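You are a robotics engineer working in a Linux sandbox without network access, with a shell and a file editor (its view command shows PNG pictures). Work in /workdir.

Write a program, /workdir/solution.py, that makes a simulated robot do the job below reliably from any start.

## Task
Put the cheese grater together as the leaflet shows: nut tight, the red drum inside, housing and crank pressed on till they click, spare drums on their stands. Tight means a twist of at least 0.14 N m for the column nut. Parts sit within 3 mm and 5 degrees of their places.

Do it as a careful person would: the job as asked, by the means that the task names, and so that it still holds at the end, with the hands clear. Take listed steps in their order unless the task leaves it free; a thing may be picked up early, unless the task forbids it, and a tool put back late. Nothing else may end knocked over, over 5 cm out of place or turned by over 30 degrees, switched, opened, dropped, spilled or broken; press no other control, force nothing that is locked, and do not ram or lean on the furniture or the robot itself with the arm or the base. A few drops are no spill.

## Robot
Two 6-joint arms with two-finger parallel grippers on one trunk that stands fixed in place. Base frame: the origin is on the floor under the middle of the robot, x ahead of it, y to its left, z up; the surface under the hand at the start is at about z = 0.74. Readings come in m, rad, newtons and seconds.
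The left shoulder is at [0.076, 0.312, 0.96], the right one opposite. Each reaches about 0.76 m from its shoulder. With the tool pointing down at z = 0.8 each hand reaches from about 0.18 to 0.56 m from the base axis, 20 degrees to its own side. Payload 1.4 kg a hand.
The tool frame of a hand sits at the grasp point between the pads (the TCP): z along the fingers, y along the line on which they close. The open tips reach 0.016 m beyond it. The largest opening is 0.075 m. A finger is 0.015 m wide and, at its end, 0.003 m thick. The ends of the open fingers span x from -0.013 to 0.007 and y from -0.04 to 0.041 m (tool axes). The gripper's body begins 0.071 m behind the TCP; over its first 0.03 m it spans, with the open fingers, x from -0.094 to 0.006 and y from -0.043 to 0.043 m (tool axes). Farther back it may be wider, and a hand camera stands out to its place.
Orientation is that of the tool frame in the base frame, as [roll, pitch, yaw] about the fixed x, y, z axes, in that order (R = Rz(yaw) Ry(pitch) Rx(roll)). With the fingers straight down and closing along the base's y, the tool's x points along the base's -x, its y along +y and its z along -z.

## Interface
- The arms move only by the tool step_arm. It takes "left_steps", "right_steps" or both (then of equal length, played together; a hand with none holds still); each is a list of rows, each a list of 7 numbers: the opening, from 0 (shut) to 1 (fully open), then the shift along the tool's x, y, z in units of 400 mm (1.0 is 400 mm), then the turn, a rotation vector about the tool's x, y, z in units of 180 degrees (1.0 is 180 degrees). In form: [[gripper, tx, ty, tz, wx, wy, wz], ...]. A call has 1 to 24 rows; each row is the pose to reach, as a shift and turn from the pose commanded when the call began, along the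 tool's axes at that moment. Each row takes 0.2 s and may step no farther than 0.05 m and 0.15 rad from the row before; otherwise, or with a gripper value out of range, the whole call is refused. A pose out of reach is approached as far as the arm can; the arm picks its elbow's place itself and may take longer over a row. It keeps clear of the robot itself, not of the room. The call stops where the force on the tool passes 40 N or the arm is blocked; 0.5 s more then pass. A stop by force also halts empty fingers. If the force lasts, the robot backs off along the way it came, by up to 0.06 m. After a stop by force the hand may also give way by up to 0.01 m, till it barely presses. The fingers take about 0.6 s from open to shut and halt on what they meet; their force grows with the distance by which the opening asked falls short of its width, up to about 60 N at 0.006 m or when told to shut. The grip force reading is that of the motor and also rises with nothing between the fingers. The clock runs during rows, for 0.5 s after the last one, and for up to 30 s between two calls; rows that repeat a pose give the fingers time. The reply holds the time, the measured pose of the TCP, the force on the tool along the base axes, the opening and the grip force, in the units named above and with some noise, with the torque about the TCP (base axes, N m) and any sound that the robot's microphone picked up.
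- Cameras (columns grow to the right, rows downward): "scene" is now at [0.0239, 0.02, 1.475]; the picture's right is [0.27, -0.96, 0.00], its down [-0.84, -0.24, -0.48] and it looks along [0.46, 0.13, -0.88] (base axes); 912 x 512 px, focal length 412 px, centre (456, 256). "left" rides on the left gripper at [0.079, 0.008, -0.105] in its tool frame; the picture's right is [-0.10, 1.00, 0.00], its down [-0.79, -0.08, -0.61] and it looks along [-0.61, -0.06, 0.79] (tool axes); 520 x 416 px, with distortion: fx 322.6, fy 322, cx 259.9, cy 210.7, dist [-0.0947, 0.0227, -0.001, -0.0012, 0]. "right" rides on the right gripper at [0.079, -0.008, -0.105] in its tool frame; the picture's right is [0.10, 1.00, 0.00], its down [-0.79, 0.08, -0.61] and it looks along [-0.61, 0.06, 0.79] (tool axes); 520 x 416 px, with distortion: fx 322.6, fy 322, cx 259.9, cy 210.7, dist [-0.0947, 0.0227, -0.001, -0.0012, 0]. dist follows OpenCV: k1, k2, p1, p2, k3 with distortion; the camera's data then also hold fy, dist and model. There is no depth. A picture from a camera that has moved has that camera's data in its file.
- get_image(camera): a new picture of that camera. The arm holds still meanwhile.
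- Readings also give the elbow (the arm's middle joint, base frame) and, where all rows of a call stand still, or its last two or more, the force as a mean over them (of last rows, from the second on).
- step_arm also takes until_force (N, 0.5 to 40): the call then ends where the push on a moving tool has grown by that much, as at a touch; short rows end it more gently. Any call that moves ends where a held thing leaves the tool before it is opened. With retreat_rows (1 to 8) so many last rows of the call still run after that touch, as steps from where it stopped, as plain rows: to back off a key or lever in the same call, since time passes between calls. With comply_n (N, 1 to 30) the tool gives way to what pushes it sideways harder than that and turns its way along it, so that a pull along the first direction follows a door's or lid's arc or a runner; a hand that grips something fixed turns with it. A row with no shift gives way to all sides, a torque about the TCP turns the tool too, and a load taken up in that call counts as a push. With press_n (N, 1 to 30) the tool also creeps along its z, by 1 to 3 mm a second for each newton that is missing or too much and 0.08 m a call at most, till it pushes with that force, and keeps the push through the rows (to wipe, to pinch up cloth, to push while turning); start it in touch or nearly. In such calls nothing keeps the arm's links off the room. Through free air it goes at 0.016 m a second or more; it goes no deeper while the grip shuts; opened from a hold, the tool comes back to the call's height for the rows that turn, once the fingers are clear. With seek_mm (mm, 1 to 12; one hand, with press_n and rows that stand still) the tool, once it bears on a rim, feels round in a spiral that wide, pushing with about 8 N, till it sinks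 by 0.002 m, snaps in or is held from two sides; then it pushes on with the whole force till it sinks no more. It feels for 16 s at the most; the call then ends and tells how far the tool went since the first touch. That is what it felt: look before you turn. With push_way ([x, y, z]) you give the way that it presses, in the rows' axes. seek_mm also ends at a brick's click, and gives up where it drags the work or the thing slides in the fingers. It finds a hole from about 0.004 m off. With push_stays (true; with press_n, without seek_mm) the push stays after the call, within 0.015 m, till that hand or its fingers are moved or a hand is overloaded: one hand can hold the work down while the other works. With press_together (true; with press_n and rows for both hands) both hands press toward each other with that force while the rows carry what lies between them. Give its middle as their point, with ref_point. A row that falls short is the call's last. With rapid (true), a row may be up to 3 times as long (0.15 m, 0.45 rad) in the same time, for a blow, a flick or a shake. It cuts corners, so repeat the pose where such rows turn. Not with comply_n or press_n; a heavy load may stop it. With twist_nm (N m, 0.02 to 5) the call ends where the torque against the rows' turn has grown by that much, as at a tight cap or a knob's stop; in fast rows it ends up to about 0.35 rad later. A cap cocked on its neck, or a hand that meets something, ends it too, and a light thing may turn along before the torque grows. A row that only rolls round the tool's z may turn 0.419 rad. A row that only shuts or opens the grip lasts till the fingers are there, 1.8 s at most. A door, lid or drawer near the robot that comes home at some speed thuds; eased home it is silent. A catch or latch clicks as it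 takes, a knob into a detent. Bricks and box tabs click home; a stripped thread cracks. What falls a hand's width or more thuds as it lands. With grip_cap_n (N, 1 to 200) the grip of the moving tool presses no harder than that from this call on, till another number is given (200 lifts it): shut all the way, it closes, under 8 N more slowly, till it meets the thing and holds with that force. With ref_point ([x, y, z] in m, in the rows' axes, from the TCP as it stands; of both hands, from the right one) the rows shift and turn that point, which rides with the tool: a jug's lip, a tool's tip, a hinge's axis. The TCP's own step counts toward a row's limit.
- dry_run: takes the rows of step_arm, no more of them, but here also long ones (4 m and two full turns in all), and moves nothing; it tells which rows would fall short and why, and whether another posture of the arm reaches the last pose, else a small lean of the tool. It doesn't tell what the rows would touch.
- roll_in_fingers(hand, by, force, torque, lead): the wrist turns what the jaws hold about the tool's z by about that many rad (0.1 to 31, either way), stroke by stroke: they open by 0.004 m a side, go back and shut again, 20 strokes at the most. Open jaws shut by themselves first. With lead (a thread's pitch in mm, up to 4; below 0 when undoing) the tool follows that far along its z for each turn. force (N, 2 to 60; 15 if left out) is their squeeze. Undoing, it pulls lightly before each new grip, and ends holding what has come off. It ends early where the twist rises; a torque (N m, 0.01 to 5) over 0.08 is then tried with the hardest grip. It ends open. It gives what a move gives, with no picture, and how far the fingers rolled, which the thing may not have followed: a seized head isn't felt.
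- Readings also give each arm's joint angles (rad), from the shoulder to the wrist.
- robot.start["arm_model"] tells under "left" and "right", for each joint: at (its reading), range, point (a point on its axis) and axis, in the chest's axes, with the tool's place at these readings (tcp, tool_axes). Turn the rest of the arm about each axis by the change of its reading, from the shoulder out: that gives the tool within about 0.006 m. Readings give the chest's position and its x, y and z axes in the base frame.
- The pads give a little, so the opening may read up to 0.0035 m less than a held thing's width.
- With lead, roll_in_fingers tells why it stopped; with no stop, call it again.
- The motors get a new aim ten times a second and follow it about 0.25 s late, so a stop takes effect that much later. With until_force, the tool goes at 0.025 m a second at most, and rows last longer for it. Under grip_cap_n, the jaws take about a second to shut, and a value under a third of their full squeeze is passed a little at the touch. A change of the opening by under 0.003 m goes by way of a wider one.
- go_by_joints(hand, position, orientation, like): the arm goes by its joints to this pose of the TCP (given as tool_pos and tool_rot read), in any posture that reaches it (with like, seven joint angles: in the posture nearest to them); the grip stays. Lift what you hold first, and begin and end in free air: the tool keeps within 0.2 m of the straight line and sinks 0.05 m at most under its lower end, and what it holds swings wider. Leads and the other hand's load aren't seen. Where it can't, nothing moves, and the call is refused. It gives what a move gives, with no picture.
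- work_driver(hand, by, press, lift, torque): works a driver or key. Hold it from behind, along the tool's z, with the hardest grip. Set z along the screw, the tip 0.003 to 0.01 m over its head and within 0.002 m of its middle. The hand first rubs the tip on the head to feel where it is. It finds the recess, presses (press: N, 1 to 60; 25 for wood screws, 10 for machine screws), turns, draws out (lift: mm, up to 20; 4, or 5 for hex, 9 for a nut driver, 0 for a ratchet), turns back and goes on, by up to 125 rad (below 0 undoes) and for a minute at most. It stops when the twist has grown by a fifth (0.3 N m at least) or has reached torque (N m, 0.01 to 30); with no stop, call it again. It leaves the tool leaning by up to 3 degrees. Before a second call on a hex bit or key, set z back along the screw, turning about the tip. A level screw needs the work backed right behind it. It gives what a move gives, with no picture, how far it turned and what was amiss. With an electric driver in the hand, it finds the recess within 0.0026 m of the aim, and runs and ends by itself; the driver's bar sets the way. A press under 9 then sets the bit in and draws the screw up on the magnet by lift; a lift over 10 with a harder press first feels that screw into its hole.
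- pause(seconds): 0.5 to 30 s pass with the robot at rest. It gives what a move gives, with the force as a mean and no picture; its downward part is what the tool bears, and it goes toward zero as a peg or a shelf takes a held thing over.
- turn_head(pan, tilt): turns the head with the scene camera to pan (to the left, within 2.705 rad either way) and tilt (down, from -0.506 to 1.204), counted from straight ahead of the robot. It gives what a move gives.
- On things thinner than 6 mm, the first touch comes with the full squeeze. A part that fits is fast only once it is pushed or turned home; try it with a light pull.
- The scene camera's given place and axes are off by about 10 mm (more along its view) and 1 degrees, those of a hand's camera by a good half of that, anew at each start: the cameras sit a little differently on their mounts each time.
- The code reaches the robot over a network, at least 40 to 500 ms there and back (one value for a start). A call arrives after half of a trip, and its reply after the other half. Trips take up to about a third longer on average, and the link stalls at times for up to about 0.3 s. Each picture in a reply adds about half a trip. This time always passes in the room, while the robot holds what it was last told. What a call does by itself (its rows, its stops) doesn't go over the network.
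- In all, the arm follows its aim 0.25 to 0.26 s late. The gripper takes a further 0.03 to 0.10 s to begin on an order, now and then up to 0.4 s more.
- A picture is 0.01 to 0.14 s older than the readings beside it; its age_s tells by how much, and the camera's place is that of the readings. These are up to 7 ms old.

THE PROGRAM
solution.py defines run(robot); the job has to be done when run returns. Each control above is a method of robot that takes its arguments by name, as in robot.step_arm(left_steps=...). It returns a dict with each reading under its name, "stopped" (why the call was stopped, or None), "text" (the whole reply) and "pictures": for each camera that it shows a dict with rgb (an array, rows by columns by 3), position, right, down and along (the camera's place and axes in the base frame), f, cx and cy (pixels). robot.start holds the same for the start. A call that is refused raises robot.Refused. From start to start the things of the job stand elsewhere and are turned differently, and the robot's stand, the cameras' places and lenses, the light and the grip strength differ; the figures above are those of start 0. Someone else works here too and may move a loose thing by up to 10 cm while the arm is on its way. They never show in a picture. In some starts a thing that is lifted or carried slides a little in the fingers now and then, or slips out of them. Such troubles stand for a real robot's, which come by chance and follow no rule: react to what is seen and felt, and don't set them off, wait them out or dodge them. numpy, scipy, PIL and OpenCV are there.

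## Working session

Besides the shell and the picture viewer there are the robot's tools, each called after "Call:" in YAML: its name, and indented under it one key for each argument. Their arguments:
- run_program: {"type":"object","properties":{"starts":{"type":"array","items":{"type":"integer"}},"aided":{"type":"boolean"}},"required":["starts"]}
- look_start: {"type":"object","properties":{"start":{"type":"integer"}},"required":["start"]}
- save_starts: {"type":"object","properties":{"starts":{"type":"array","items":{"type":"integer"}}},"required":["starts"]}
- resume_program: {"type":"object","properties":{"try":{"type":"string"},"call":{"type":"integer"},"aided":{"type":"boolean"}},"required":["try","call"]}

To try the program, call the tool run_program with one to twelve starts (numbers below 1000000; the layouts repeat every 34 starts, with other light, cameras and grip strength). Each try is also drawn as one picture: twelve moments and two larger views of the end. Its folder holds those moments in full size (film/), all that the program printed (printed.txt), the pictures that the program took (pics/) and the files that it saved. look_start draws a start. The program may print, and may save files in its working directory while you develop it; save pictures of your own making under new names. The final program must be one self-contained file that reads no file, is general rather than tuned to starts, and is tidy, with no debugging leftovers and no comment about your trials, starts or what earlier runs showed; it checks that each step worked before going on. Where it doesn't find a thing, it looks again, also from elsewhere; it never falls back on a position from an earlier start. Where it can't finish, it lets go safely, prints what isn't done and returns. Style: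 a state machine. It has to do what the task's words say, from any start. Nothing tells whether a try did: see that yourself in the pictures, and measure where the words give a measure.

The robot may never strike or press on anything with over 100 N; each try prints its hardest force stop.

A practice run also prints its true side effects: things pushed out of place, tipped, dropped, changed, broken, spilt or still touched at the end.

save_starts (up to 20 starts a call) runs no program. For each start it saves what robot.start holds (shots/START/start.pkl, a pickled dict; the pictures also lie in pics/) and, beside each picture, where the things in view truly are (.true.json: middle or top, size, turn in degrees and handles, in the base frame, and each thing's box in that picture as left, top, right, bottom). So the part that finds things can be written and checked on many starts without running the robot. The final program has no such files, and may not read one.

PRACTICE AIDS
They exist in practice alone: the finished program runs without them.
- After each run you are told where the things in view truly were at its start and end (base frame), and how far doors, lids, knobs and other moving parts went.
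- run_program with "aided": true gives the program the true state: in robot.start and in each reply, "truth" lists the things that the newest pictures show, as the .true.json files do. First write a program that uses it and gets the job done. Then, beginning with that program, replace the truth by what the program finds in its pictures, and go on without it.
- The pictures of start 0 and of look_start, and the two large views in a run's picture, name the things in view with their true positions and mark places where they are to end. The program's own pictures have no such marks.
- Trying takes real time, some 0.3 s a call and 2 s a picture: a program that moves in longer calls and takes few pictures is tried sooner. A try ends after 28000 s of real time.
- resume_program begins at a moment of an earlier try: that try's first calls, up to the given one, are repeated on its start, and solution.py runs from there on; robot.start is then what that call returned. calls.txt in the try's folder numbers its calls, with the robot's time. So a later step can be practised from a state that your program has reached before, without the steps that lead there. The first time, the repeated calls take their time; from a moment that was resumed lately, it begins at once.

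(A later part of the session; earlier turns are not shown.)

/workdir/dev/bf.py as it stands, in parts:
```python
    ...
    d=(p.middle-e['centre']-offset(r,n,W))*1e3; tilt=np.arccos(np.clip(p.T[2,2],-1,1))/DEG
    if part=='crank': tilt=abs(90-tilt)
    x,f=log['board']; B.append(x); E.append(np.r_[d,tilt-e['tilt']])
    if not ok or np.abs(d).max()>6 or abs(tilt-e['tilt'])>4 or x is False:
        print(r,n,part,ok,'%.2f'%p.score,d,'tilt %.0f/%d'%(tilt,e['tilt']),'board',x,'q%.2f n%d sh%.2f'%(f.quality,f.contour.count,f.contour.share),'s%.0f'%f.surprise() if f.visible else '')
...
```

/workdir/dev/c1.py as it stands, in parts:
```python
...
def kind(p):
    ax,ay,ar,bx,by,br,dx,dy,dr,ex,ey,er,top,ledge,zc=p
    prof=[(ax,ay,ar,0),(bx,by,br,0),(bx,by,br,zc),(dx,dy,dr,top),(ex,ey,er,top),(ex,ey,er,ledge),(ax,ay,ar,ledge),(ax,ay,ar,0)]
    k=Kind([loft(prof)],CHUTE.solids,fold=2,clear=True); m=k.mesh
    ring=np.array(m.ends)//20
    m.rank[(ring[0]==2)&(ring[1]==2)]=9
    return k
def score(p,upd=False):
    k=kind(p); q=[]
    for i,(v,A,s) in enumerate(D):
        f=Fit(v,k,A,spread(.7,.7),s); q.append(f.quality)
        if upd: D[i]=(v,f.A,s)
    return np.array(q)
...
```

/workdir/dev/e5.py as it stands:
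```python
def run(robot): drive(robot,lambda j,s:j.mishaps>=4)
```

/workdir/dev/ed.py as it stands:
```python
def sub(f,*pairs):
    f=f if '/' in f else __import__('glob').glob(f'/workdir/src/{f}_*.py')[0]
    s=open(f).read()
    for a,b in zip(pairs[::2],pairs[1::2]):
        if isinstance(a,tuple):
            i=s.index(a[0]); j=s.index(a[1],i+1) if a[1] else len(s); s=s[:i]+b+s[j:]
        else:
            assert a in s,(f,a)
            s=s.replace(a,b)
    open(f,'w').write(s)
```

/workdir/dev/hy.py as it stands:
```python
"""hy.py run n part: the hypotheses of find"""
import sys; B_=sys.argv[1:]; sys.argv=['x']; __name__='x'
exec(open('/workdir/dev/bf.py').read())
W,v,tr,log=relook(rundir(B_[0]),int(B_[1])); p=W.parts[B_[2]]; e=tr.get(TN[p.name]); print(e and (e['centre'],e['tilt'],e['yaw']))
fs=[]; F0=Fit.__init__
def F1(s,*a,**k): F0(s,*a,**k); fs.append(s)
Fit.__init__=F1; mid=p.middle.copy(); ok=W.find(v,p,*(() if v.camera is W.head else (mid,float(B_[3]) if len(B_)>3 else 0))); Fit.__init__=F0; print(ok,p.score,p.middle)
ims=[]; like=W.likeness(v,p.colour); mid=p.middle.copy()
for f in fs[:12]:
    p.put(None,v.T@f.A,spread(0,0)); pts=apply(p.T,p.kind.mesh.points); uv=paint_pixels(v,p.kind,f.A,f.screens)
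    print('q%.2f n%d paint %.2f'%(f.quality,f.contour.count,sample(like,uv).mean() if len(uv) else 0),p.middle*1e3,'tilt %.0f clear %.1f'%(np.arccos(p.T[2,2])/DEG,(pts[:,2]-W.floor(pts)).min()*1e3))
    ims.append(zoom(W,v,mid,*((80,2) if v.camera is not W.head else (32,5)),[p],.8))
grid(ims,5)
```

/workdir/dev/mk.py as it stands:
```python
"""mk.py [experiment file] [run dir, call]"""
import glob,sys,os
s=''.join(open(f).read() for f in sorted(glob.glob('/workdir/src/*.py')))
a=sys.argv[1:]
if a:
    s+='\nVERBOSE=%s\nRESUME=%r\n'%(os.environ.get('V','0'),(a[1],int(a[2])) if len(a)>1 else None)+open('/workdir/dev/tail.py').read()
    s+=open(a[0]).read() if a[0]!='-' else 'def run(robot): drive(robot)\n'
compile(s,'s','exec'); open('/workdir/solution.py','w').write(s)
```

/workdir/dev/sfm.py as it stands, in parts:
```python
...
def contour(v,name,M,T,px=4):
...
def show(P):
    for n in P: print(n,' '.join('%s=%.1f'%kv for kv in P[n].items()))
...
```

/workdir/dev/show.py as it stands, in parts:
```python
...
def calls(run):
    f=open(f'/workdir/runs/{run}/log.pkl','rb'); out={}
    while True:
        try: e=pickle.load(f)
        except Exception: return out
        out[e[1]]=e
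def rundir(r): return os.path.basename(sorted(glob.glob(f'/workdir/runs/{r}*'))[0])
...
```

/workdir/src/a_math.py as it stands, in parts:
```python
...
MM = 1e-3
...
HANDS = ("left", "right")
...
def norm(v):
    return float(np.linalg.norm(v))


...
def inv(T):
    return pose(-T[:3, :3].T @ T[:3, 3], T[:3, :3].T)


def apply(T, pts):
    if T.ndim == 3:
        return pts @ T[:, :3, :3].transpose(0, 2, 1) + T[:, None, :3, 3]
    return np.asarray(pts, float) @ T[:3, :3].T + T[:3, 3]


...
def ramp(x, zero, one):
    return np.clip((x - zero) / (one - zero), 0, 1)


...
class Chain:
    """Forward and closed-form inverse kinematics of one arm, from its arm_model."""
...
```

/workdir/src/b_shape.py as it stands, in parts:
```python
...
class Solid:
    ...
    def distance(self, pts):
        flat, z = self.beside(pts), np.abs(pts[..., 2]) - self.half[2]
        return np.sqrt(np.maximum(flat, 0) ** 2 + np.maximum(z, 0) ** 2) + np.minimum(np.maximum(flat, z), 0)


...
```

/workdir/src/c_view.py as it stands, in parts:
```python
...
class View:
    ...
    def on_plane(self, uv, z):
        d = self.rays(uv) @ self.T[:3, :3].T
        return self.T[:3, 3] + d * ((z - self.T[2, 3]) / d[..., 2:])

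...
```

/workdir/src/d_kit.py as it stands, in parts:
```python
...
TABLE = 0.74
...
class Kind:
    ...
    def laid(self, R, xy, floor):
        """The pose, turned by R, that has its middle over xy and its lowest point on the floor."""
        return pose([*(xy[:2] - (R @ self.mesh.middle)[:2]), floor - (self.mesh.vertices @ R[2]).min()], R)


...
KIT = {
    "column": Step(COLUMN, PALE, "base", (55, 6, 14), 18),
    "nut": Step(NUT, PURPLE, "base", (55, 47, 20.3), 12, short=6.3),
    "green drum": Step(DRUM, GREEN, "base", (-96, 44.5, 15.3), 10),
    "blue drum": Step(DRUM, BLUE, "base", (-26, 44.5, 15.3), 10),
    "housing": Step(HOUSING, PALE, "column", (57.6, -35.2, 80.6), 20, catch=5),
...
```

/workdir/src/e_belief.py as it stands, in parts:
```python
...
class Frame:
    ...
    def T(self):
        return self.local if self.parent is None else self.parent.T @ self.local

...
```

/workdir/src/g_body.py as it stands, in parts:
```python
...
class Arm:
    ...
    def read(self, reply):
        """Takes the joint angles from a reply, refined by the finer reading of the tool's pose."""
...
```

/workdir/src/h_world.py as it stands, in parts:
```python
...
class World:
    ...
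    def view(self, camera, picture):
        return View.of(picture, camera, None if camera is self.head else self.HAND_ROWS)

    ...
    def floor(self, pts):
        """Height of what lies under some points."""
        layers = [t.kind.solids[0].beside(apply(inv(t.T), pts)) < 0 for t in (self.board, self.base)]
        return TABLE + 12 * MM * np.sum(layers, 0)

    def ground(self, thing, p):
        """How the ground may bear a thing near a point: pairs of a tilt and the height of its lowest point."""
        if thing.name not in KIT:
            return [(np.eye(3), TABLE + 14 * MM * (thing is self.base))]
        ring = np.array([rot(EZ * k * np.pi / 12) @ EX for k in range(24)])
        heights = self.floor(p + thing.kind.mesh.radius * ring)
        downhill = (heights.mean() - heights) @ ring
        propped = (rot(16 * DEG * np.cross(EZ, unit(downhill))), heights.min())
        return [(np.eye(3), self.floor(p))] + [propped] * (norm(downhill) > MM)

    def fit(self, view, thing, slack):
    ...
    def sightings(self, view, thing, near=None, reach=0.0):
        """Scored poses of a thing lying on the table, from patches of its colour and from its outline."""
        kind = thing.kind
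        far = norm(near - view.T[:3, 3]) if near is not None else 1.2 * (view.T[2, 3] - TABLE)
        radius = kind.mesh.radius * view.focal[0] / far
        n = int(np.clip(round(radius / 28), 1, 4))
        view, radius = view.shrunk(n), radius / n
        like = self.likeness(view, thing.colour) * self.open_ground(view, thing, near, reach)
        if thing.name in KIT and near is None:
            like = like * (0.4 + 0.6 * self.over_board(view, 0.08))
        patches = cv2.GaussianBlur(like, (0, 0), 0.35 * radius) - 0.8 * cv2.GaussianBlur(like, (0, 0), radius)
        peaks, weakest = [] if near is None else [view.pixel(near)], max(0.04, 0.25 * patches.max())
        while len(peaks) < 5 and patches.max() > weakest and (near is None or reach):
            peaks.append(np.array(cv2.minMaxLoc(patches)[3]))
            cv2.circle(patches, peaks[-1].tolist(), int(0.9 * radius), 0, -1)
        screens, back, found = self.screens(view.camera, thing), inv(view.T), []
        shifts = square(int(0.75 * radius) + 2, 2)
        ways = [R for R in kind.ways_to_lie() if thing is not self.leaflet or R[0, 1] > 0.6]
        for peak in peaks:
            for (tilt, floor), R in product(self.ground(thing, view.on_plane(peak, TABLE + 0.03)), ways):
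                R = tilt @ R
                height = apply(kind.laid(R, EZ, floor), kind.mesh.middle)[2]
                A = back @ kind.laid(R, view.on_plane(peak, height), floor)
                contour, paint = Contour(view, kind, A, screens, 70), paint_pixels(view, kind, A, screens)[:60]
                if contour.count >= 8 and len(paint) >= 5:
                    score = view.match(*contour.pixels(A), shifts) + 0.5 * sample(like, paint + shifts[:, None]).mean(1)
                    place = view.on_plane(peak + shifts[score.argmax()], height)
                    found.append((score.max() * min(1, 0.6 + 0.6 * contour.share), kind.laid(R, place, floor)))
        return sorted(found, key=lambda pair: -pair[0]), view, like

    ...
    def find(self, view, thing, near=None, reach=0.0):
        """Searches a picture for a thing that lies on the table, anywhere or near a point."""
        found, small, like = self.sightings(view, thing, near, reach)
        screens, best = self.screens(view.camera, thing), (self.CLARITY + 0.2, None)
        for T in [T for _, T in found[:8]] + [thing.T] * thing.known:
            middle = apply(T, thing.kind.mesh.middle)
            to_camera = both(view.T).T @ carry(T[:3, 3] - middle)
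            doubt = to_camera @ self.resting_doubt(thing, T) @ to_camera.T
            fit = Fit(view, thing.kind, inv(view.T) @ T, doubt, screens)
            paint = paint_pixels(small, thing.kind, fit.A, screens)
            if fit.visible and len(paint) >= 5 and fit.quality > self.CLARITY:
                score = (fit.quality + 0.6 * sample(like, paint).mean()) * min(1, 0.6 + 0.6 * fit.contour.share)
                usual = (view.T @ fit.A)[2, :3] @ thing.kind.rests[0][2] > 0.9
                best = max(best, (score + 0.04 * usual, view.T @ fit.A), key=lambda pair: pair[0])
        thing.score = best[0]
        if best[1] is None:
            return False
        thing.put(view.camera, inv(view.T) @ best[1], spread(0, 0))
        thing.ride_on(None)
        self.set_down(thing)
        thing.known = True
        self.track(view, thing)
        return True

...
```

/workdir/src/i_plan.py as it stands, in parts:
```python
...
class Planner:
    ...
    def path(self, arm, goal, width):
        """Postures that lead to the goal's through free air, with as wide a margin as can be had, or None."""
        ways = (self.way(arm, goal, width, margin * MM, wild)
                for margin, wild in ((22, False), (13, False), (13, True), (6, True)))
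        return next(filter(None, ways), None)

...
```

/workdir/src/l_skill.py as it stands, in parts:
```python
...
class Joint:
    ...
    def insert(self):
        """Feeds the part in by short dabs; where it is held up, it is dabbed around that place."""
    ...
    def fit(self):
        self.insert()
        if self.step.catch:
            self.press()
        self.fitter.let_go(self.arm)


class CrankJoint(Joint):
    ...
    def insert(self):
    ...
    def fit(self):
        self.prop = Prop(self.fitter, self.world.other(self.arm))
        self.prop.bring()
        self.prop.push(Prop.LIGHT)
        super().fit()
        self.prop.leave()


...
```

View /workdir/v/a.png

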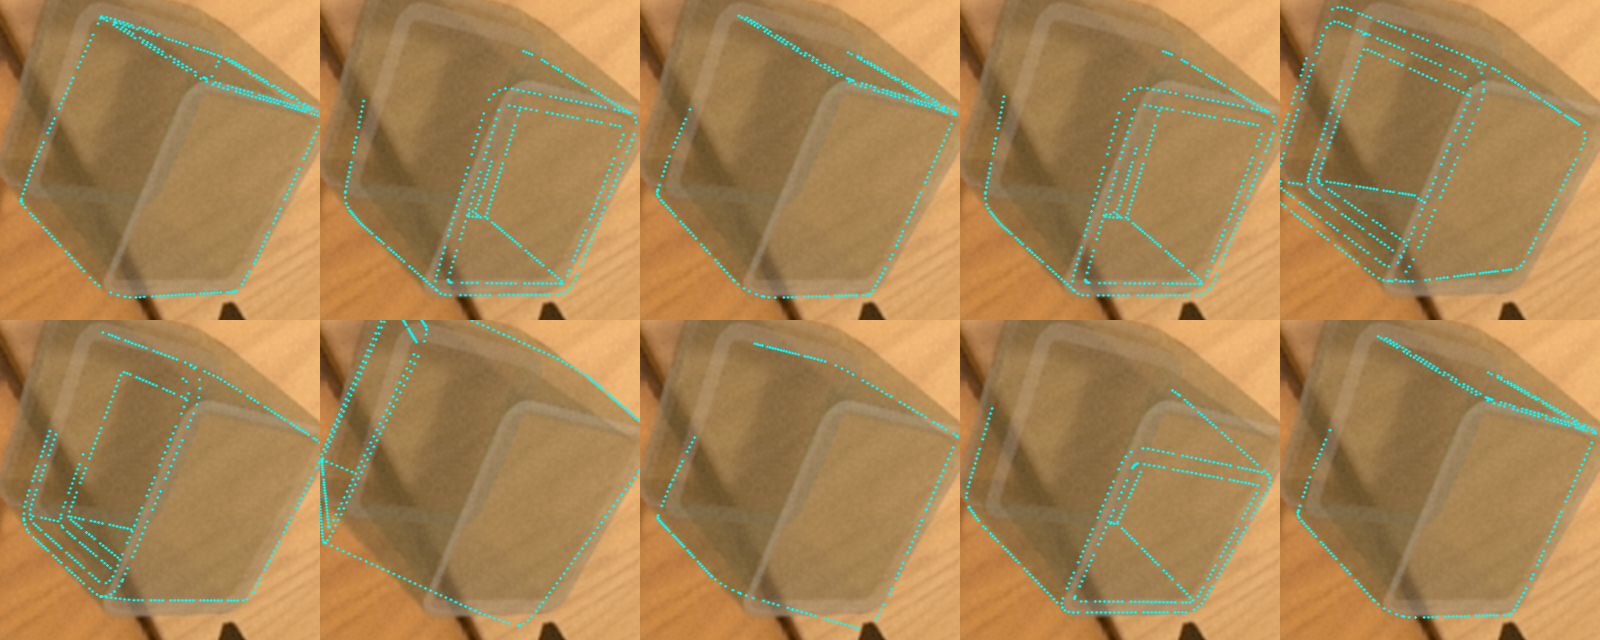

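```bash
cd /workdir; cat > /tmp/p3.py <<'E'
import sys; sys.path.insert(0,'/workdir/dev')
from ed import sub
sub('h',
'''        return [(np.eye(3), self.floor(p))] + [propped] * (norm(downhill) > MM)
''','''        return [(np.eye(3), height) for height in np.unique(heights)] + [propped] * (norm(downhill) > MM)

    def off_ground(self, thing, T):
        """How far, from 0 to 1, a part in some pose would reach into the ground or float above it."""
        if thing.name not in KIT:
            return 0.0
        pts = apply(T, thing.kind.mesh.vertices)
        slabs = [(t.kind.solids[0], t.T) for t in (self.board, self.base)]
        gaps = [pts[:, 2] - TABLE] + [slab.distance(apply(inv(A @ slab.T), pts)) for slab, A in slabs]
        return ramp(abs(np.min(gaps)), 3 * MM, 10 * MM)
''',
'''                    place = view.on_plane(peak + shifts[score.argmax()], height)
                    found.append((score.max() * min(1, 0.6 + 0.6 * contour.share), kind.laid(R, place, floor)))
''','''                    T = kind.laid(R, view.on_plane(peak + shifts[score.argmax()], height), floor)
                    found.append((score.max() * min(1, 0.6 + 0.6 * contour.share) - 0.1 * self.off_ground(thing, T), T))
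''',
'''                usual = (view.T @ fit.A)[2, :3] @ thing.kind.rests[0][2] > 0.9
                best = max(best, (score + 0.04 * usual, view.T @ fit.A), key=lambda pair: pair[0])
''','''                T = view.T @ fit.A
                usual = T[2, :3] @ thing.kind.rests[0][2] > 0.9
                best = max(best, (score + 0.04 * usual - 0.1 * self.off_ground(thing, T), T), key=lambda pair: pair[0])
''')
sub('/workdir/dev/bf.py',"    if part=='crank': tilt=abs(90-tilt)\n","",' or x is False:',':')
E
python3 /tmp/p3.py; python3 dev/hy.py 031_start52 303 chute | head -6; python3 dev/mk.py -;  OMP_NUM_THREADS=1 python3 dev/fake.py '[0,2]' & OMP_NUM_THREADS=1 python3 dev/fake.py '[27,15]' 0.03; wait
```

```text
([0.388, -0.454, 0.779], 0, -45.0)
True 1.1354612493515015 [ 0.4 -0.5  0.8]
q0.57 n380 paint 0.90 [ 380.7 -462.   781.5] tilt 1 clear 2.1
q0.33 n350 paint 0.90 [ 395.6 -459.9  772.7] tilt 9 clear -11.5
q0.53 n186 paint 0.88 [ 382.6 -460.8  781.4] tilt 95 clear -0.0
q0.57 n379 paint 0.90 [ 380.7 -462.   781.5] tilt 1 clear 2.1
0 t=515 calls 265 cpu 16 [] ['PRINT The grater is assembled.']
27 t=682 calls 349 cpu 22 [] ['PRINT Trouble: the blue drum is not seen in the hand.', 'PRINT Trouble: the held thing left the tool.', 'PRINT Trouble: the chute is not seen in the hand.', 'PRINT The grater is assembled.']
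2 t=497 calls 262 cpu 14 [] ['PRINT The grater is assembled.']
15 t=786 calls 393 cpu 37 [] ['PRINT Trouble: the chute is not where it was.', 'PRINT Trouble: the held thing left the tool.', 'PRINT Trouble: the pusher is not seen at its place.', 'PRINT Trouble: the held thing left the tool.', 'PRINT Trouble: the pusher is not seen at its place.', 'PRINT The grater is assembled.']
```

```bash
cd /workdir; python3 dev/mk.py dev/e5.py
```

```text
(no output)
```

Call:
run_program:
  starts: [68,70,95,35,38,41,45,46,48,51,58,65]
  aided: true

```text
start 68: the program ran to its end; ended at 1040 s after 418 calls; force stops 0; side effects: none; picture: runs/032_start68/film.png
truly, at the start (base frame, m): grater column middle [0.502, -0.106, 0.795], turned -9.0 degrees; coarse drum middle [0.407, 0.332, 0.784], turned 167.0 degrees; fine drum middle [0.359, 0.167, 0.802], turned 40.0 degrees; medium drum middle [0.314, 0.554, 0.795], turned 171.0 degrees; feed chute middle [0.488, -0.309, 0.779], turned -11.0 degrees; food pusher middle [0.342, 0.432, 0.793], turned 142.0 degrees; catch cup middle [0.433, 0.596, 0.766], turned 24.0 degrees; column nut middle [0.52, -0.204, 0.761], turned 131.0 degrees; grater housing middle [0.377, -0.309, 0.801], turned 104.0 degrees; grater crank middle [0.4, -0.116, 0.763], turned 0.0 degrees; grater board middle [0.497, 0.112, 0.759], turned -90.0 degrees; grater base middle [0.552, 0.112, 0.768], turned -90.0 degrees; green napkin middle [0.449, 0.783, 0.76], its own corners [[0.471, 0.768, 0.74], [0.433, 0.663, 0.741], [0.496, 0.743, 0.751], [0.432, 0.927, 0.741]], 18% lying open
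truly, at the end (base frame, m): grater column middle [0.557, 0.057, 0.809], turned -91.0 degrees; coarse drum middle [0.516, 0.053, 0.883], turned 179.0 degrees; fine drum middle [0.597, 0.207, 0.816], turned -10.0 degrees; medium drum middle [0.597, 0.137, 0.816], turned 72.0 degrees; feed chute middle [0.516, 0.057, 0.946], turned -91.0 degrees; food pusher middle [0.516, 0.057, 0.955], turned 89.0 degrees; catch cup middle [0.517, 0.135, 0.793], turned -73.0 degrees; column nut middle [0.598, 0.056, 0.781], turned -164.0 degrees; grater housing middle [0.516, 0.054, 0.881], turned -91.0 degrees; grater crank middle [0.522, -0.012, 0.857], turned -2.0 degrees

start 70: the program ran to its end; ended at 712 s after 199 calls; force stops 0; side effects: none; picture: runs/032_start70/film.png
truly, at the start (base frame, m): grater column middle [0.532, -0.314, 0.795], turned 136.0 degrees; coarse drum middle [0.407, 0.332, 0.784], turned 65.0 degrees; fine drum middle [0.601, 0.527, 0.802], turned -137.0 degrees; medium drum middle [0.491, 0.483, 0.802], turned 75.0 degrees; feed chute middle [0.481, -0.16, 0.779], turned -90.0 degrees; food pusher middle [0.494, 0.308, 0.793], turned -47.0 degrees; catch cup middle [0.397, 0.227, 0.778], turned 25.0 degrees; column nut middle [0.43, 0.006, 0.761], turned -134.0 degrees; grater housing middle [0.603, -0.085, 0.801], turned -79.0 degrees; grater crank middle [0.4, -0.116, 0.763], turned 0.0 degrees; green napkin middle [0.449, 0.783, 0.76], its own corners [[0.471, 0.768, 0.74], [0.433, 0.663, 0.741], [0.496, 0.743, 0.751], [0.432, 0.927, 0.741]], 18% lying open
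truly, at the end (base frame, m): grater column middle [0.554, 0.059, 0.809], turned -91.0 degrees; fine drum middle [0.601, 0.527, 0.802], turned -137.0 degrees; feed chute middle [0.481, -0.16, 0.779], turned -90.0 degrees; catch cup middle [0.397, 0.227, 0.778], turned 25.0 degrees; column nut middle [0.595, 0.058, 0.781], turned 146.0 degrees; grater housing middle [0.602, -0.085, 0.801], turned -79.0 degrees; grater crank middle [0.399, -0.116, 0.763], turned 0.0 degrees; grater board middle [0.497, 0.112, 0.759], turned -90.0 degrees; grater base middle [0.549, 0.114, 0.768], turned -91.0 degrees; grater leaflet middle [0.81, 0.206, 0.873], turned -99.0 degrees

start 95: the program ran to its end; ended at 1074 s after 460 calls; force stops 0; side effects: none; picture: runs/032_start95/film.png
truly, at the start (base frame, m): grater column middle [0.558, -0.133, 0.795], turned -90.0 degrees; coarse drum middle [0.407, 0.282, 0.784], turned 41.0 degrees; fine drum middle [0.539, 0.25, 0.802], turned -85.0 degrees; medium drum middle [0.584, 0.447, 0.802], turned 156.0 degrees; feed chute middle [0.464, -0.362, 0.779], turned -36.0 degrees; food pusher middle [0.422, 0.159, 0.793], turned -31.0 degrees; catch cup middle [0.312, 0.242, 0.772], turned 53.0 degrees; column nut middle [0.41, 0.087, 0.761], turned 129.0 degrees; grater housing middle [0.478, -0.256, 0.801], turned 11.0 degrees; grater crank middle [0.399, -0.166, 0.763], turned 0.0 degrees; grater board middle [0.497, 0.062, 0.759], turned -90.0 degrees; grater base middle [0.552, 0.062, 0.768], turned -90.0 degrees; green napkin middle [0.45, 0.733, 0.76], its own corners [[0.471, 0.718, 0.74], [0.433, 0.612, 0.741], [0.496, 0.693, 0.751], [0.432, 0.876, 0.741]], 18% lying open
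truly, at the end (base frame, m): grater column middle [0.545, 0.004, 0.809], turned -94.0 degrees; coarse drum middle [0.504, 0.002, 0.883], turned 176.0 degrees; fine drum middle [0.593, 0.151, 0.816], turned -121.0 degrees; medium drum middle [0.588, 0.083, 0.816], turned -160.0 degrees; feed chute middle [0.504, 0.007, 0.946], turned -94.0 degrees; food pusher middle [0.504, 0.008, 0.955], turned 86.0 degrees; catch cup middle [0.509, 0.085, 0.793], turned 58.0 degrees; column nut middle [0.586, 0.001, 0.781], turned -105.0 degrees; grater housing middle [0.504, 0.004, 0.881], turned -94.0 degrees; grater crank middle [0.499, -0.062, 0.856], turned -133.0 degrees

start 35: the program ran to its end; ended at 404 s after 139 calls; force stops 0; side effects: none; picture: runs/032_start35/film.png
truly, at the start (base frame, m): grater column middle [0.458, -0.283, 0.795], turned -90.0 degrees; coarse drum middle [0.307, 0.132, 0.784], turned 78.0 degrees; fine drum middle [0.461, 0.132, 0.802], turned 78.0 degrees; medium drum middle [0.289, 0.437, 0.767], turned 165.0 degrees; feed chute middle [0.344, -0.501, 0.779], turned 99.0 degrees; food pusher middle [0.371, 0.235, 0.793], turned 115.0 degrees; catch cup middle [0.483, 0.332, 0.778], turned 95.0 degrees; column nut middle [0.34, -0.06, 0.761], turned -116.0 degrees; grater housing middle [0.292, -0.409, 0.801], turned -165.0 degrees; grater crank middle [0.299, -0.316, 0.763], turned 0.0 degrees; green napkin middle [0.349, 0.583, 0.76], its own corners [[0.371, 0.568, 0.74], [0.333, 0.462, 0.741], [0.396, 0.543, 0.751], [0.332, 0.727, 0.741]], 18% lying open; grater board middle [0.397, -0.088, 0.759], turned -90.0 degrees; grater base middle [0.452, -0.088, 0.768], turned -90.0 degrees; red striped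 towel middle [0.605, 0.532, 0.759], its own corners [[0.58, 0.619, 0.753], [0.514, 0.499, 0.741], [0.592, 0.423, 0.742], [0.778, 0.571, 0.742]], 31% lying open
truly, at the end (base frame, m): grater column middle [0.455, -0.143, 0.809], turned -91.0 degrees; coarse drum middle [0.307, 0.132, 0.784], turned 169.0 degrees; fine drum middle [0.461, 0.132, 0.802], turned 78.0 degrees; medium drum middle [0.289, 0.437, 0.767], turned 165.0 degrees; food pusher middle [0.371, 0.235, 0.793], turned 115.0 degrees; catch cup middle [0.483, 0.332, 0.778], turned 95.0 degrees; column nut middle [0.496, -0.143, 0.781], turned -56.0 degrees; grater housing middle [0.292, -0.409, 0.801], turned -165.0 degrees; grater crank middle [0.299, -0.316, 0.763], turned 0.0 degrees; grater base middle [0.45, -0.088, 0.768], turned -91.0 degrees; grater board middle [0.397, -0.088, 0.759], turned -90.0 degrees; grater leaflet middle [0.738, -0.145, 0.873], turned -73.0 degrees; green napkin middle [0.349, 0.583, 0.76], its own corners [[0.371, 0.568, 0.74], [0.333, 0.462, 0.741], [0.396, 0.543, 0.751], [0.332, 0.727, 0.741]], 18% lying open

start 38: the program ran to its end; ended at 920 s after 340 calls; force stops 0; side effects: none; picture: runs/032_start38/film.png
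truly, at the start (base frame, m): grater column middle [0.381, -0.299, 0.795], turned 125.0 degrees; coarse drum middle [0.257, 0.332, 0.784], turned 0.0 degrees; fine drum middle [0.46, 0.311, 0.802], turned 91.0 degrees; medium drum middle [0.47, 0.49, 0.802], turned 142.0 degrees; feed chute middle [0.333, -0.196, 0.779], turned 164.0 degrees; food pusher middle [0.286, 0.485, 0.793], turned -80.0 degrees; catch cup middle [0.37, 0.398, 0.778], turned 26.0 degrees; column nut middle [0.278, 0.103, 0.761], turned -50.0 degrees; grater housing middle [0.483, -0.091, 0.801], turned 88.0 degrees; grater crank middle [0.249, -0.116, 0.763], turned 0.0 degrees; grater board middle [0.347, 0.112, 0.759], turned -90.0 degrees; grater base middle [0.402, 0.112, 0.768], turned -90.0 degrees; green napkin middle [0.3, 0.783, 0.76], its own corners [[0.321, 0.768, 0.74], [0.283, 0.662, 0.741], [0.346, 0.743, 0.751], [0.282, 0.927, 0.741]], 18% lying open; red striped towel middle [0.555, 0.732, 0.759], its own corners [[0.53, 0.819, 0.753], [0.464, 0.699, 0.741], [0.542, 0.623, 0.742], [0.729, 0.771, 0.742]], 31% lying open
truly, at the end (base frame, m): grater column middle [0.408, 0.058, 0.809], turned -90.0 degrees; coarse drum middle [0.367, 0.054, 0.883], turned 180.0 degrees; fine drum middle [0.446, 0.209, 0.816], turned 62.0 degrees; medium drum middle [0.446, 0.14, 0.816], turned 87.0 degrees; feed chute middle [0.367, 0.058, 0.946], turned 90.0 degrees; food pusher middle [0.367, 0.058, 0.955], turned -91.0 degrees; catch cup middle [0.367, 0.136, 0.792], turned -32.0 degrees; column nut middle [0.449, 0.058, 0.781], turned -119.0 degrees; grater housing middle [0.367, 0.055, 0.881], turned -90.0 degrees; grater crank middle [0.37, -0.011, 0.856], turned -4.0 degrees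; green napkin middle [0.3, 0.783, 0.76], its own corners [[0.321, 0.768, 0.74], [0.283, 0.662, 0.741], [0.346, 0.743, 0.751], [0.282, 0.927, 0.741]], 18% lying open

start 41: the program ran to its end; ended at 912 s after 336 calls; force stops 0; side effects: none; picture: runs/032_start41/film.png
truly, at the start (base frame, m): grater column middle [0.508, -0.133, 0.795], turned -90.0 degrees; coarse drum middle [0.357, 0.282, 0.784], turned 0.0 degrees; fine drum middle [0.445, 0.283, 0.802], turned -116.0 degrees; medium drum middle [0.568, 0.406, 0.802], turned -169.0 degrees; feed chute middle [0.44, -0.345, 0.779], turned -31.0 degrees; food pusher middle [0.295, 0.466, 0.793], turned -139.0 degrees; catch cup middle [0.48, 0.432, 0.778], turned 139.0 degrees; column nut middle [0.32, 0.065, 0.761], turned 33.0 degrees; grater housing middle [0.447, -0.211, 0.801], turned 81.0 degrees; grater crank middle [0.349, -0.166, 0.763], turned 0.0 degrees; grater board middle [0.447, 0.062, 0.759], turned -90.0 degrees; grater base middle [0.502, 0.062, 0.768], turned -90.0 degrees
truly, at the end (base frame, m): grater column middle [0.507, 0.008, 0.809], turned -90.0 degrees; coarse drum middle [0.466, 0.003, 0.883], turned 179.0 degrees; fine drum middle [0.547, 0.158, 0.816], turned 75.0 degrees; medium drum middle [0.546, 0.088, 0.816], turned 169.0 degrees; feed chute middle [0.466, 0.008, 0.946], turned -90.0 degrees; food pusher middle [0.465, 0.008, 0.955], turned 90.0 degrees; catch cup middle [0.467, 0.086, 0.793], turned 120.0 degrees; column nut middle [0.548, 0.007, 0.781], turned 2.0 degrees; grater housing middle [0.466, 0.005, 0.881], turned -90.0 degrees; grater crank middle [0.468, -0.061, 0.856], turned -7.0 degrees

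start 45: the simulator could not run this start; take another

start 46: the program ran to its end; ended at 934 s after 338 calls; force stops 0; side effects: none; picture: runs/032_start46/film.png
truly, at the start (base frame, m): grater column middle [0.485, -0.335, 0.795], turned -108.0 degrees; coarse drum middle [0.357, 0.282, 0.784], turned 77.0 degrees; fine drum middle [0.287, 0.1, 0.802], turned -25.0 degrees; medium drum middle [0.571, 0.435, 0.802], turned 80.0 degrees; feed chute middle [0.36, -0.332, 0.779], turned -172.0 degrees; food pusher middle [0.465, 0.271, 0.793], turned -164.0 degrees; catch cup middle [0.347, 0.188, 0.778], turned 178.0 degrees; column nut middle [0.481, -0.11, 0.761], turned -68.0 degrees; grater housing middle [0.487, -0.195, 0.801], turned -91.0 degrees; grater crank middle [0.349, -0.166, 0.763], turned 0.0 degrees; grater board middle [0.447, 0.062, 0.759], turned -90.0 degrees; grater base middle [0.502, 0.062, 0.768], turned -90.0 degrees
truly, at the end (base frame, m): grater column middle [0.508, 0.006, 0.809], turned -90.0 degrees; coarse drum middle [0.467, 0.001, 0.883], turned 180.0 degrees; fine drum middle [0.546, 0.157, 0.816], turned -179.0 degrees; medium drum middle [0.547, 0.086, 0.816], turned 3.0 degrees; feed chute middle [0.467, 0.005, 0.946], turned -90.0 degrees; food pusher middle [0.467, 0.005, 0.955], turned -88.0 degrees; catch cup middle [0.468, 0.084, 0.792], turned 164.0 degrees; column nut middle [0.549, 0.005, 0.781], turned -173.0 degrees; grater housing middle [0.467, 0.003, 0.881], turned -90.0 degrees; grater crank middle [0.464, -0.063, 0.857], turned -177.0 degrees

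start 48: the program ran to its end; ended at 804 s after 321 calls; force stops 0; side effects: none; picture: runs/032_start48/film.png
truly, at the start (base frame, m): grater column middle [0.278, -0.059, 0.795], turned -168.0 degrees; coarse drum middle [0.307, 0.232, 0.784], turned 97.0 degrees; fine drum middle [0.291, 0.552, 0.767], turned -14.0 degrees; medium drum middle [0.245, 0.13, 0.802], turned 97.0 degrees; feed chute middle [0.276, -0.417, 0.779], turned -99.0 degrees; food pusher middle [0.474, 0.404, 0.793], turned 31.0 degrees; catch cup middle [0.419, 0.223, 0.778], turned -105.0 degrees; column nut middle [0.333, -0.337, 0.761], turned -62.0 degrees; grater housing middle [0.431, -0.327, 0.801], turned 144.0 degrees; grater crank middle [0.299, -0.216, 0.763], turned 0.0 degrees; grater board middle [0.397, 0.012, 0.759], turned -90.0 degrees; grater base middle [0.452, 0.012, 0.768], turned -90.0 degrees
truly, at the end (base frame, m): grater column middle [0.455, -0.044, 0.809], turned -91.0 degrees; coarse drum middle [0.414, -0.048, 0.883], turned 180.0 degrees; fine drum middle [0.495, 0.107, 0.816], turned -122.0 degrees; medium drum middle [0.495, 0.037, 0.816], turned -107.0 degrees; feed chute middle [0.414, -0.044, 0.946], turned 90.0 degrees; food pusher middle [0.414, -0.044, 0.955], turned 90.0 degrees; catch cup middle [0.416, 0.036, 0.793], turned 172.0 degrees; column nut middle [0.496, -0.044, 0.781], turned -62.0 degrees; grater housing middle [0.414, -0.047, 0.881], turned -90.0 degrees; grater crank middle [0.411, -0.112, 0.856], turned -175.0 degrees; green napkin middle [0.349, 0.683, 0.759], its own corners [[0.371, 0.668, 0.74], [0.328, 0.563, 0.741], [0.398, 0.643, 0.749], [0.332, 0.827, 0.741]], 19% lying open

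start 51: the program ran to its end; ended at 971 s after 316 calls; force stops 0; side effects: none; picture: runs/032_start51/film.png
truly, at the start (base frame, m): grater column middle [0.439, -0.267, 0.795], turned 179.0 degrees; coarse drum middle [0.357, 0.232, 0.784], turned 7.0 degrees; fine drum middle [0.454, 0.223, 0.802], turned 126.0 degrees; medium drum middle [0.547, 0.349, 0.802], turned 59.0 degrees; feed chute middle [0.476, -0.388, 0.779], turned 155.0 degrees; food pusher middle [0.301, 0.369, 0.793], turned -54.0 degrees; catch cup middle [0.353, 0.465, 0.772], turned 148.0 degrees; column nut middle [0.321, 0.121, 0.761], turned -179.0 degrees; grater housing middle [0.534, -0.229, 0.801], turned -151.0 degrees; grater crank middle [0.349, -0.216, 0.763], turned 0.0 degrees; grater board middle [0.447, 0.012, 0.759], turned -90.0 degrees; grater base middle [0.502, 0.012, 0.768], turned -90.0 degrees; green napkin middle [0.4, 0.683, 0.76], its own corners [[0.421, 0.668, 0.74], [0.383, 0.562, 0.741], [0.446, 0.643, 0.751], [0.382, 0.827, 0.741]], 18% lying open
truly, at the end (base frame, m): grater column middle [0.506, -0.043, 0.809], turned -90.0 degrees; coarse drum middle [0.465, -0.048, 0.883], turned 179.0 degrees; fine drum middle [0.546, 0.106, 0.816], turned 114.0 degrees; medium drum middle [0.545, 0.036, 0.816], turned 49.0 degrees; feed chute middle [0.465, -0.043, 0.946], turned 90.0 degrees; food pusher middle [0.465, -0.043, 0.955], turned -90.0 degrees; catch cup middle [0.466, 0.035, 0.793], turned -19.0 degrees; column nut middle [0.547, -0.044, 0.781], turned -123.0 degrees; grater housing middle [0.465, -0.046, 0.881], turned -90.0 degrees; grater crank middle [0.467, -0.112, 0.856], turned -5.0 degrees

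start 58: the program ran to its end; ended at 1079 s after 368 calls; force stops 0; side effects: none; picture: runs/032_start58/film.png
truly, at the start (base frame, m): grater column middle [0.381, 0.08, 0.795], turned -93.0 degrees; coarse drum middle [0.407, 0.232, 0.784], turned 82.0 degrees; fine drum middle [0.538, 0.21, 0.802], turned -173.0 degrees; medium drum middle [0.493, 0.387, 0.802], turned -4.0 degrees; feed chute middle [0.353, -0.321, 0.779], turned -112.0 degrees; food pusher middle [0.501, 0.524, 0.761], turned 5.0 degrees; catch cup middle [0.369, 0.475, 0.766], turned 52.0 degrees; column nut middle [0.435, 0.022, 0.761], turned 144.0 degrees; grater housing middle [0.565, -0.191, 0.801], turned -172.0 degrees; grater crank middle [0.4, -0.216, 0.763], turned 0.0 degrees; grater board middle [0.497, 0.012, 0.759], turned -90.0 degrees; grater base middle [0.552, 0.012, 0.768], turned -90.0 degrees
truly, at the end (base frame, m): grater column middle [0.556, -0.044, 0.809], turned -91.0 degrees; coarse drum middle [0.515, -0.048, 0.883], turned 179.0 degrees; fine drum middle [0.596, 0.108, 0.816], turned 176.0 degrees; medium drum middle [0.594, 0.036, 0.816], turned 3.0 degrees; feed chute middle [0.515, -0.044, 0.946], turned -91.0 degrees; food pusher middle [0.514, -0.043, 0.955], turned -90.0 degrees; catch cup middle [0.516, 0.035, 0.793], turned -25.0 degrees; column nut middle [0.596, -0.044, 0.781], turned -144.0 degrees; grater housing middle [0.515, -0.047, 0.881], turned -91.0 degrees; grater crank middle [0.518, -0.112, 0.857], turned -5.0 degrees

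start 65: the simulator could not run this start; take another
```

```bash
cd /workdir; python3 dev/sum.py 032 2>&1 | cut -c1-1100
```

```text
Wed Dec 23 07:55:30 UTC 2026
#### 032_start35
 #0 | COL#24 r1 (0.6,0.5) d2 | NUT#42 r2 [#58 a pose was out of reach.] [#113 the nut is not home.] (0.2,0.2) [#118 a pose was out of reach.] [#134 the nut is not home.] (0.1,0.5) t= 403
#### 032_start38
 #0 | COL#24 r10 (0.6,0.6) d2 | NUT#45 l1 (0.2,0.4) d1 | GRE#127 l0 (0.4,0.2) d1 | BLU#144 l0 (0.9,0.5) d1 | HOU#161 r10* l9 <snap> (0.4,0.5) d2 | RED#198 l10 (1.1,0.2) d5 | CRA#225 r9* r0 <snap> (1.7,1.0) d1 | CHU#275 r29 (1.4,0.6) d1 | PUS#295 l20 (2.2,1.2) d6 | CUP#319 l40 (0.5,0.4) d1 | #336 [#339 The grater is assembled.] t= 917
#### 032_start41
 #0 | COL#24 r20 (1.2,0.6) d2 | NUT#42 l24 (0.7,3.1) d2 | GRE#137 l10 (0.5,0.2) d1 | BLU#155 l20 (0.7,0.3) d1 | HOU#173 r0* l30 <snap> (1.3,0.9) d2 | RED#211 l24 (2.4,1.3) d5 | CRA#239 r1 <snap> (1.2,1.9) d1 | CHU#271 r30 (0.8,0.6) d1 | PUS#290 l70 (2.1,1.4) d6 | CUP#314 l40 (1.9,3.5) d1 | #332 [#335 The grater is assembled.] t= 909
#### 032_start45
 #0 | COL#24 r20 (0.7,0.3) d2 | NUT#43 r29 t= 154
#### 032_start46
 #0 | COL#24 r19 (1.3,0.4) d2 | NUT#42 r27 (1.5,4.1) d3 | GRE#135 l10 (1.1,0.5) d1 | BLU#154 l20 (0.7,0.2) d1 | HOU#171 r30 <snap> (1.2,2.6) d2 | RED#193 l20 (1.5,1.4) d5 | CRA#222 r1 <snap> (1.9,1.2) d1 | CHU#254 r31 (1.1,0.3) d1 | PUS#274 l70 (1.1,3.1) d6 | CUP#299 l40 l50 (1.0,0.5) d1 | #334 [#337 The grater is assembled.] t= 929
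#### 032_start48
 #0 | COL#24 r1 (0.6,0.7) d2 | NUT#44 r4 (0.4,0.6) d1 | GRE#125 l23 (0.7,0.3) d1 | BLU#146 l10 (0.9,0.4) d1 | HOU#166 r22 <snap> (1.3,2.4) d1 | RED#190 l29 (0.8,1.1) d6 | CRA#218 r1 <snap> (2.2,1.0) d1 | CHU#254 r31 (1.0,0.1) d1 | PUS#275 l39 (1.1,1.0) d7 | CUP#300 l40 (1.8,2.6) d1 | #317 [#320 The grater is assembled.] t= 801
#### 032_start51
 #0 | COL#24 r10 (1.1,0.8) d2 | NUT#43 r19 (0.9,2.5) d1 | GRE#130 l19 (0.8,0.2) d1 | BLU#148 l29 (0.8,0.5) d1 | HOU#165 r32 <snap> (1.5,2.4) d2 | RED#187 l30 (1.4,2.0) d6 | CRA#215 r1 <snap> (0.5,1.1) d1 | CHU#248 r30 (1.4,0.5) d1 | PUS#266 r71 (2.5,1.4) d6 | CUP#294 l23 (1.5,2.8) d1 | #312 [#315 The grater is assembled.] t= 967
#### 032_start58
 #0 | COL#24 r19 (0.9,1.0) d2 | NUT#47 r29 (0.9,2.3) d1 | GRE#169 l30 (1.0,0.2) d1 | BLU#187 l49 (1.1,0.2) d1 | HOU#206 r50 <snap> (0.5,2.0) d2 | RED#232 l30 (1.3,1.1) d6 | CRA#261 r2 <snap> (1.3,2.2) d1 | CHU#295 r41 (1.5,0.7) d1 | PUS#313 l31 (2.3,1.0) d10 | CUP#347 l40 (1.4,2.5) d1 | #364 [#367 The grater is assembled.] t= 1076
#### 032_start65
 #0 | COL#24 t= 90
#### 032_start68
 #0 | COL#31 r40 (1.3,0.4) d5 | NUT#65 r1* l29 (1.1,2.2) d5 | GRE#208 l30 (1.3,0.1) d1 | BLU#225 l26 (1.2,0.1) d2 | HOU#243 r50 <snap> (1.0,0.4) d2 | RED#268 l17 (0.9,0.3) d6 | CRA#298 r1 <snap> (1.2,1.8) d1 | CHU#331 r49 (1.4,0.7) d3 | PUS#357 l49 (2.5,1.2) d6 | CUP#382 l7* l36 (0.9,1.4) d1 | #414 [#417 The grater is assembled.] t= 1037
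#### 032_start70
 #0 | COL#25 r20* l19 (0.5,0.2) d2 | NUT#60 l30 [#77 a pose was out of reach.] [#164 the nut is not home.] (0.5,0.4) [#169 a pose was out of reach.] [#194 the nut is not home.] (0.6,0.3) t= 711
#### 032_start95
 #0 | COL#25 r30 (1.0,1.7) d2 | NUT#43 r44 [#127 the nut is not home.] (4.2,0.9) [#133 a pose was out of reach.] (0.6,0.5) d3 | GRE#254 l29 (1.2,0.4) d1 | BLU#272 l39 (0.7,0.3) d1 | HOU#289 r0* r40 <snap> (2.2,1.5) d2 | RED#330 l19 (1.4,0.9) d5 | CRA#359 r1 <snap> (1.0,2.1) d1 | CHU#392 r39 (1.0,0.6) d1 | PUS#412 l50 (1.8,0.3) d7 | CUP#439 l43 (1.1,1.6) d1 | #456 [#459 The grater is assembled.] t= 1071
```

```bash
cd /workdir; tail -n 4 runs/032_start45/o.txt | cut -c1-200; tail -n 4 runs/032_start65/o.txt | cut -c1-200; ls runs/032_start65 | grep -v pkl; for r in 35 70 95; do echo "--- $r"; grep -n -B4 -A1 'out of reach' runs/032_start$r/o.txt | cut -c1-330 | grep -v PRINT; done
```

```text
     board False q0.66 n133 s43 d[ 0.7  0.4 -1.9  0.  -0.2 -0.1] 
     nut True q0.82 n79 s1 d[-0.  -0.   0.2  0.4  0.2 -0.3] err [-4.3 -4.  -0.3] tilt 0.2/1
== #53 t=154 real=334 cpu=66 fit nut
  #57 pic right
== #23 t=90 real=252 cpu=53 choose 
  #24 pic scene
== #24 t=90 real=256 cpu=53 inspect column
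  #26 pic right
o.txt
pics
printed.txt
solution.py
--- 35
118-   truth nut [0.497, -0.143, 0.782] -75.0 0
119-   twist 0.02 [0.2, -0.22, 0.07] 0.027 [-0.3 -1.7 -0.7]
120-   twist 0.04 [-0.1, 0.24, 0.07] 0.027 [-0.1 -2.5 -0.9]
121-   twist 0.38 [0.06, -0.01, 0.28] 0.027 [-0.1 -2.3 -0.3]
122:  #110 NOTE None ["right hand out of reach, approached as far as the arm can: row 1 (row 1: the arm can't take that pose from this posture; short by 0.0 m and 0.052 rad)"]
124-== #110 t=342 real=1642 cpu=159 recover nut
--
145-   truth nut [0.496, -0.143, 0.781] -55.0 0
146-   twist 0.47 [-0.03, 0.02, 0.46] 0.027 [ 3.3 -1.  -0.4]
147-   twist 0.47 [-0.05, 0.13, 0.49] 0.027 [ 3.7 -0.4 -1.3]
148-   twist 0.45 [0.1, 0.13, 0.4] 0.027 [ 1.6 -2.3 -1.2]
149:  #131 NOTE None ["right hand out of reach, approached as far as the arm can: row 1 (row 1: the arm can't take that pose from this posture; short by 0.0 m and 0.07 rad)"]
151-== #131 t=389 real=1687 cpu=162 recover nut
--- 70
145-  #159 pic left
146-   height 3.0 None
147-   truth nut [0.599, 0.058, 0.781] 154.0 0
148-   twist 0.52 [0.03, 0.04, 0.43] 0.027 [ 0.2 -3.1 -0.5]
149:  #161 NOTE None ["left hand out of reach, approached as far as the arm can: row 1 (row 1: the arm can't take that pose from this posture; short by 0.0 m and 0.052 rad)"]
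151-== #161 t=599 real=1862 cpu=171 recover nut
--
177-  #189 pic left
178-   height 3.0 None
179-   truth nut [0.595, 0.058, 0.781] 146.0 0
180-   twist 0.41 [0.16, -0.03, 0.43] 0.0267 [ 4.  -3.3  0.4]
181:  #191 NOTE None ["left hand out of reach, approached as far as the arm can: row 1 (row 1: the arm can't take that pose from this posture; short by 0.0 m and 0.052 rad)"]
183-== #191 t=694 real=1952 cpu=176 recover nut
--- 95
225-     nut True q0.84 n105 s14 d[-0.4 -3.5  0.5 -0.7  0.1  0. ] err [-6.1 -6.1 -0.4] tilt 0.4/0
226-   height 0.6 False
227-   truth nut [0.588, 0.001, 0.781] -104.0 0
228-   twist 0.42 [-0.05, 0.21, 0.29] 0.0268 [3.2 3.8 1.9]
229:  #249 NOTE None ["right hand out of reach, approached as far as the arm can: row 1 (row 1: the arm can't take that pose from this posture; short by 0.0 m and 0.07 rad)"]
231-== #249 t=661 real=2096 cpu=167 recover nut
```

```bash
cd /workdir; cat > dev/calls.py <<'E'
"""calls.py run from to"""
import sys; B_=sys.argv[1:]; sys.argv=['x']
exec(open('/workdir/dev/show.py').read())
np.set_printoptions(precision=3)
L=calls(rundir(B_[0]))
for n in range(int(B_[1]),int(B_[2])+1):
    name,_,kw,r=L[n]
    if name=='get_image': print(n,'pic',kw['camera']); continue
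    hs=[h for h in HANDS if h+'_steps' in kw or kw.get('hand')==h]
    for h in hs:
        rows=np.array(kw.get(h+'_steps',[[0]*7])); print(n,name,h,len(rows),'last',rows[-1]*[75,400,400,400,np.pi,np.pi,np.pi],{k:v for k,v in kw.items() if k in('grip_cap_n',)},'t%.1f'%r['clock'],'q',np.array(r[h+'_joint angles'])[Chain.USED],'w',r[h+'_grip_width'],r['stopped'] or '','REACH' if 'reach' in r['text'] else '')
E
python3 dev/calls.py 032_start35 106 111; python3 dev/calls.py 032_start35 122 131;  grep -h 'out of reach, app' runs/0[23]*/o.txt | cut -c1-200 | tail -8; cat runs/032_start65/printed.txt | tail -5; cat runs/032_start45/printed.txt | tail
```

```text
106 step_arm right 17 last [39.    -0.028  4.731 -3.846 -0.007 -0.009 -1.973] {'grip_cap_n': 200} t326.4 q [ 0.431  1.011  1.063  1.044  1.576 -0.895] w 0.0389  
107 step_arm right 17 last [0.    4.142 2.207 3.828 0.005 0.01  1.973] {'grip_cap_n': 34} t331.1 q [0.281 0.997 1.094 1.03  1.585 0.906] w 0.027  
108 step_arm right 17 last [39.    -0.427  4.553 -3.939 -0.005 -0.01  -1.972] {'grip_cap_n': 200} t335.5 q [ 0.431  1.009  1.063  1.044  1.576 -0.895] w 0.0389  
109 step_arm right 17 last [0.    4.193 2.218 3.992 0.006 0.01  1.972] {'grip_cap_n': 34} t340.1 q [0.283 0.998 1.089 1.03  1.587 0.873] w 0.027  
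110 step_arm right 17 last [39.    -0.383  4.589 -3.963 -0.006 -0.01  -1.972] {'grip_cap_n': 200} t342.4 q [0.284 0.998 1.091 1.028 1.588 0.871] w 0.0389  REACH
111 go_by_joints right 1 last [0. 0. 0. 0. 0. 0. 0.] {} t343.4 q [0.284 0.998 1.089 1.033 1.588 0.871] w 0.0389  
122 step_arm right 17 last [ 39.     -5.212   6.005 -13.193  -0.002  -0.035  -1.963] {} t365.6 q [ 0.433  1.007  1.075  1.035  1.583 -0.902] w 0.0389  
123 step_arm right 17 last [ 0.     3.638  2.937  4.045 -0.002  0.01   1.973] {'grip_cap_n': 34} t370.5 q [0.283 0.995 1.1   1.019 1.587 0.871] w 0.027  
124 step_arm right 17 last [39.    -0.497  4.832 -3.966 -0.004 -0.01  -1.973] {'grip_cap_n': 200} t374.9 q [ 0.433  1.009  1.07   1.037  1.576 -0.899] w 0.0389  
125 pic right
126 step_arm right 6 last [ 0.     5.778  4.146 13.053 -0.019  0.022  0.579] {'grip_cap_n': 34} t378.1 q [ 0.394  1.077  0.937  1.093  1.58  -0.426] w 0.027  
127 step_arm right 6 last [ 39.     -6.873   0.636 -13.154   0.016  -0.024  -0.577] {'grip_cap_n': 200} t380.3 q [ 0.435  1.014  1.061  1.045  1.576 -0.894] w 0.0389  
128 step_arm right 6 last [ 0.     6.71   3.452 13.213 -0.016  0.026  0.576] {'grip_cap_n': 34} t382.7 q [ 0.396  1.079  0.937  1.089  1.581 -0.424] w 0.027  
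129 step_arm right 6 last [ 39.     -6.78    0.814 -13.402   0.016  -0.025  -0.576] {'grip_cap_n': 200} t384.8 q [ 0.431  1.007  1.075  1.035  1.576 -0.897] w 0.0389  
130 step_arm right 6 last [ 0.     6.     3.596 13.278 -0.018  0.023  0.576] {'grip_cap_n': 34} t387.2 q [ 0.394  1.079  0.939  1.098  1.581 -0.424] w 0.027  
131 step_arm right 6 last [ 39.     -6.637   0.382 -13.479   0.018  -0.023  -0.576] {'grip_cap_n': 200} t389.2 q [ 0.396  1.079  0.939  1.098  1.583 -0.428] w 0.0389  REACH
  #277 NOTE None ['left hand out of reach, approached as far as the arm can: row 1 (row 1: joint 4 at its end (1 is at the shoulder); short by 0.004 m and 0.0 rad)']
  #247 NOTE None ['left hand out of reach, approached as far as the arm can: row 6 (row 6: the arm would meet the other arm; short by 0.009 m and 0.035 rad)']
  #110 NOTE None ["right hand out of reach, approached as far as the arm can: row 1 (row 1: the arm can't take that pose from this posture; short by 0.0 m and 0.052 rad)"]
  #131 NOTE None ["right hand out of reach, approached as far as the arm can: row 1 (row 1: the arm can't take that pose from this posture; short by 0.0 m and 0.07 rad)"]
  #161 NOTE None ["left hand out of reach, approached as far as the arm can: row 1 (row 1: the arm can't take that pose from this posture; short by 0.0 m and 0.052 rad)"]
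  #191 NOTE None ["left hand out of reach, approached as far as the arm can: row 1 (row 1: the arm can't take that pose from this posture; short by 0.0 m and 0.052 rad)"]
  #249 NOTE None ["right hand out of reach, approached as far as the arm can: row 1 (row 1: the arm can't take that pose from this posture; short by 0.0 m and 0.07 rad)"]
```

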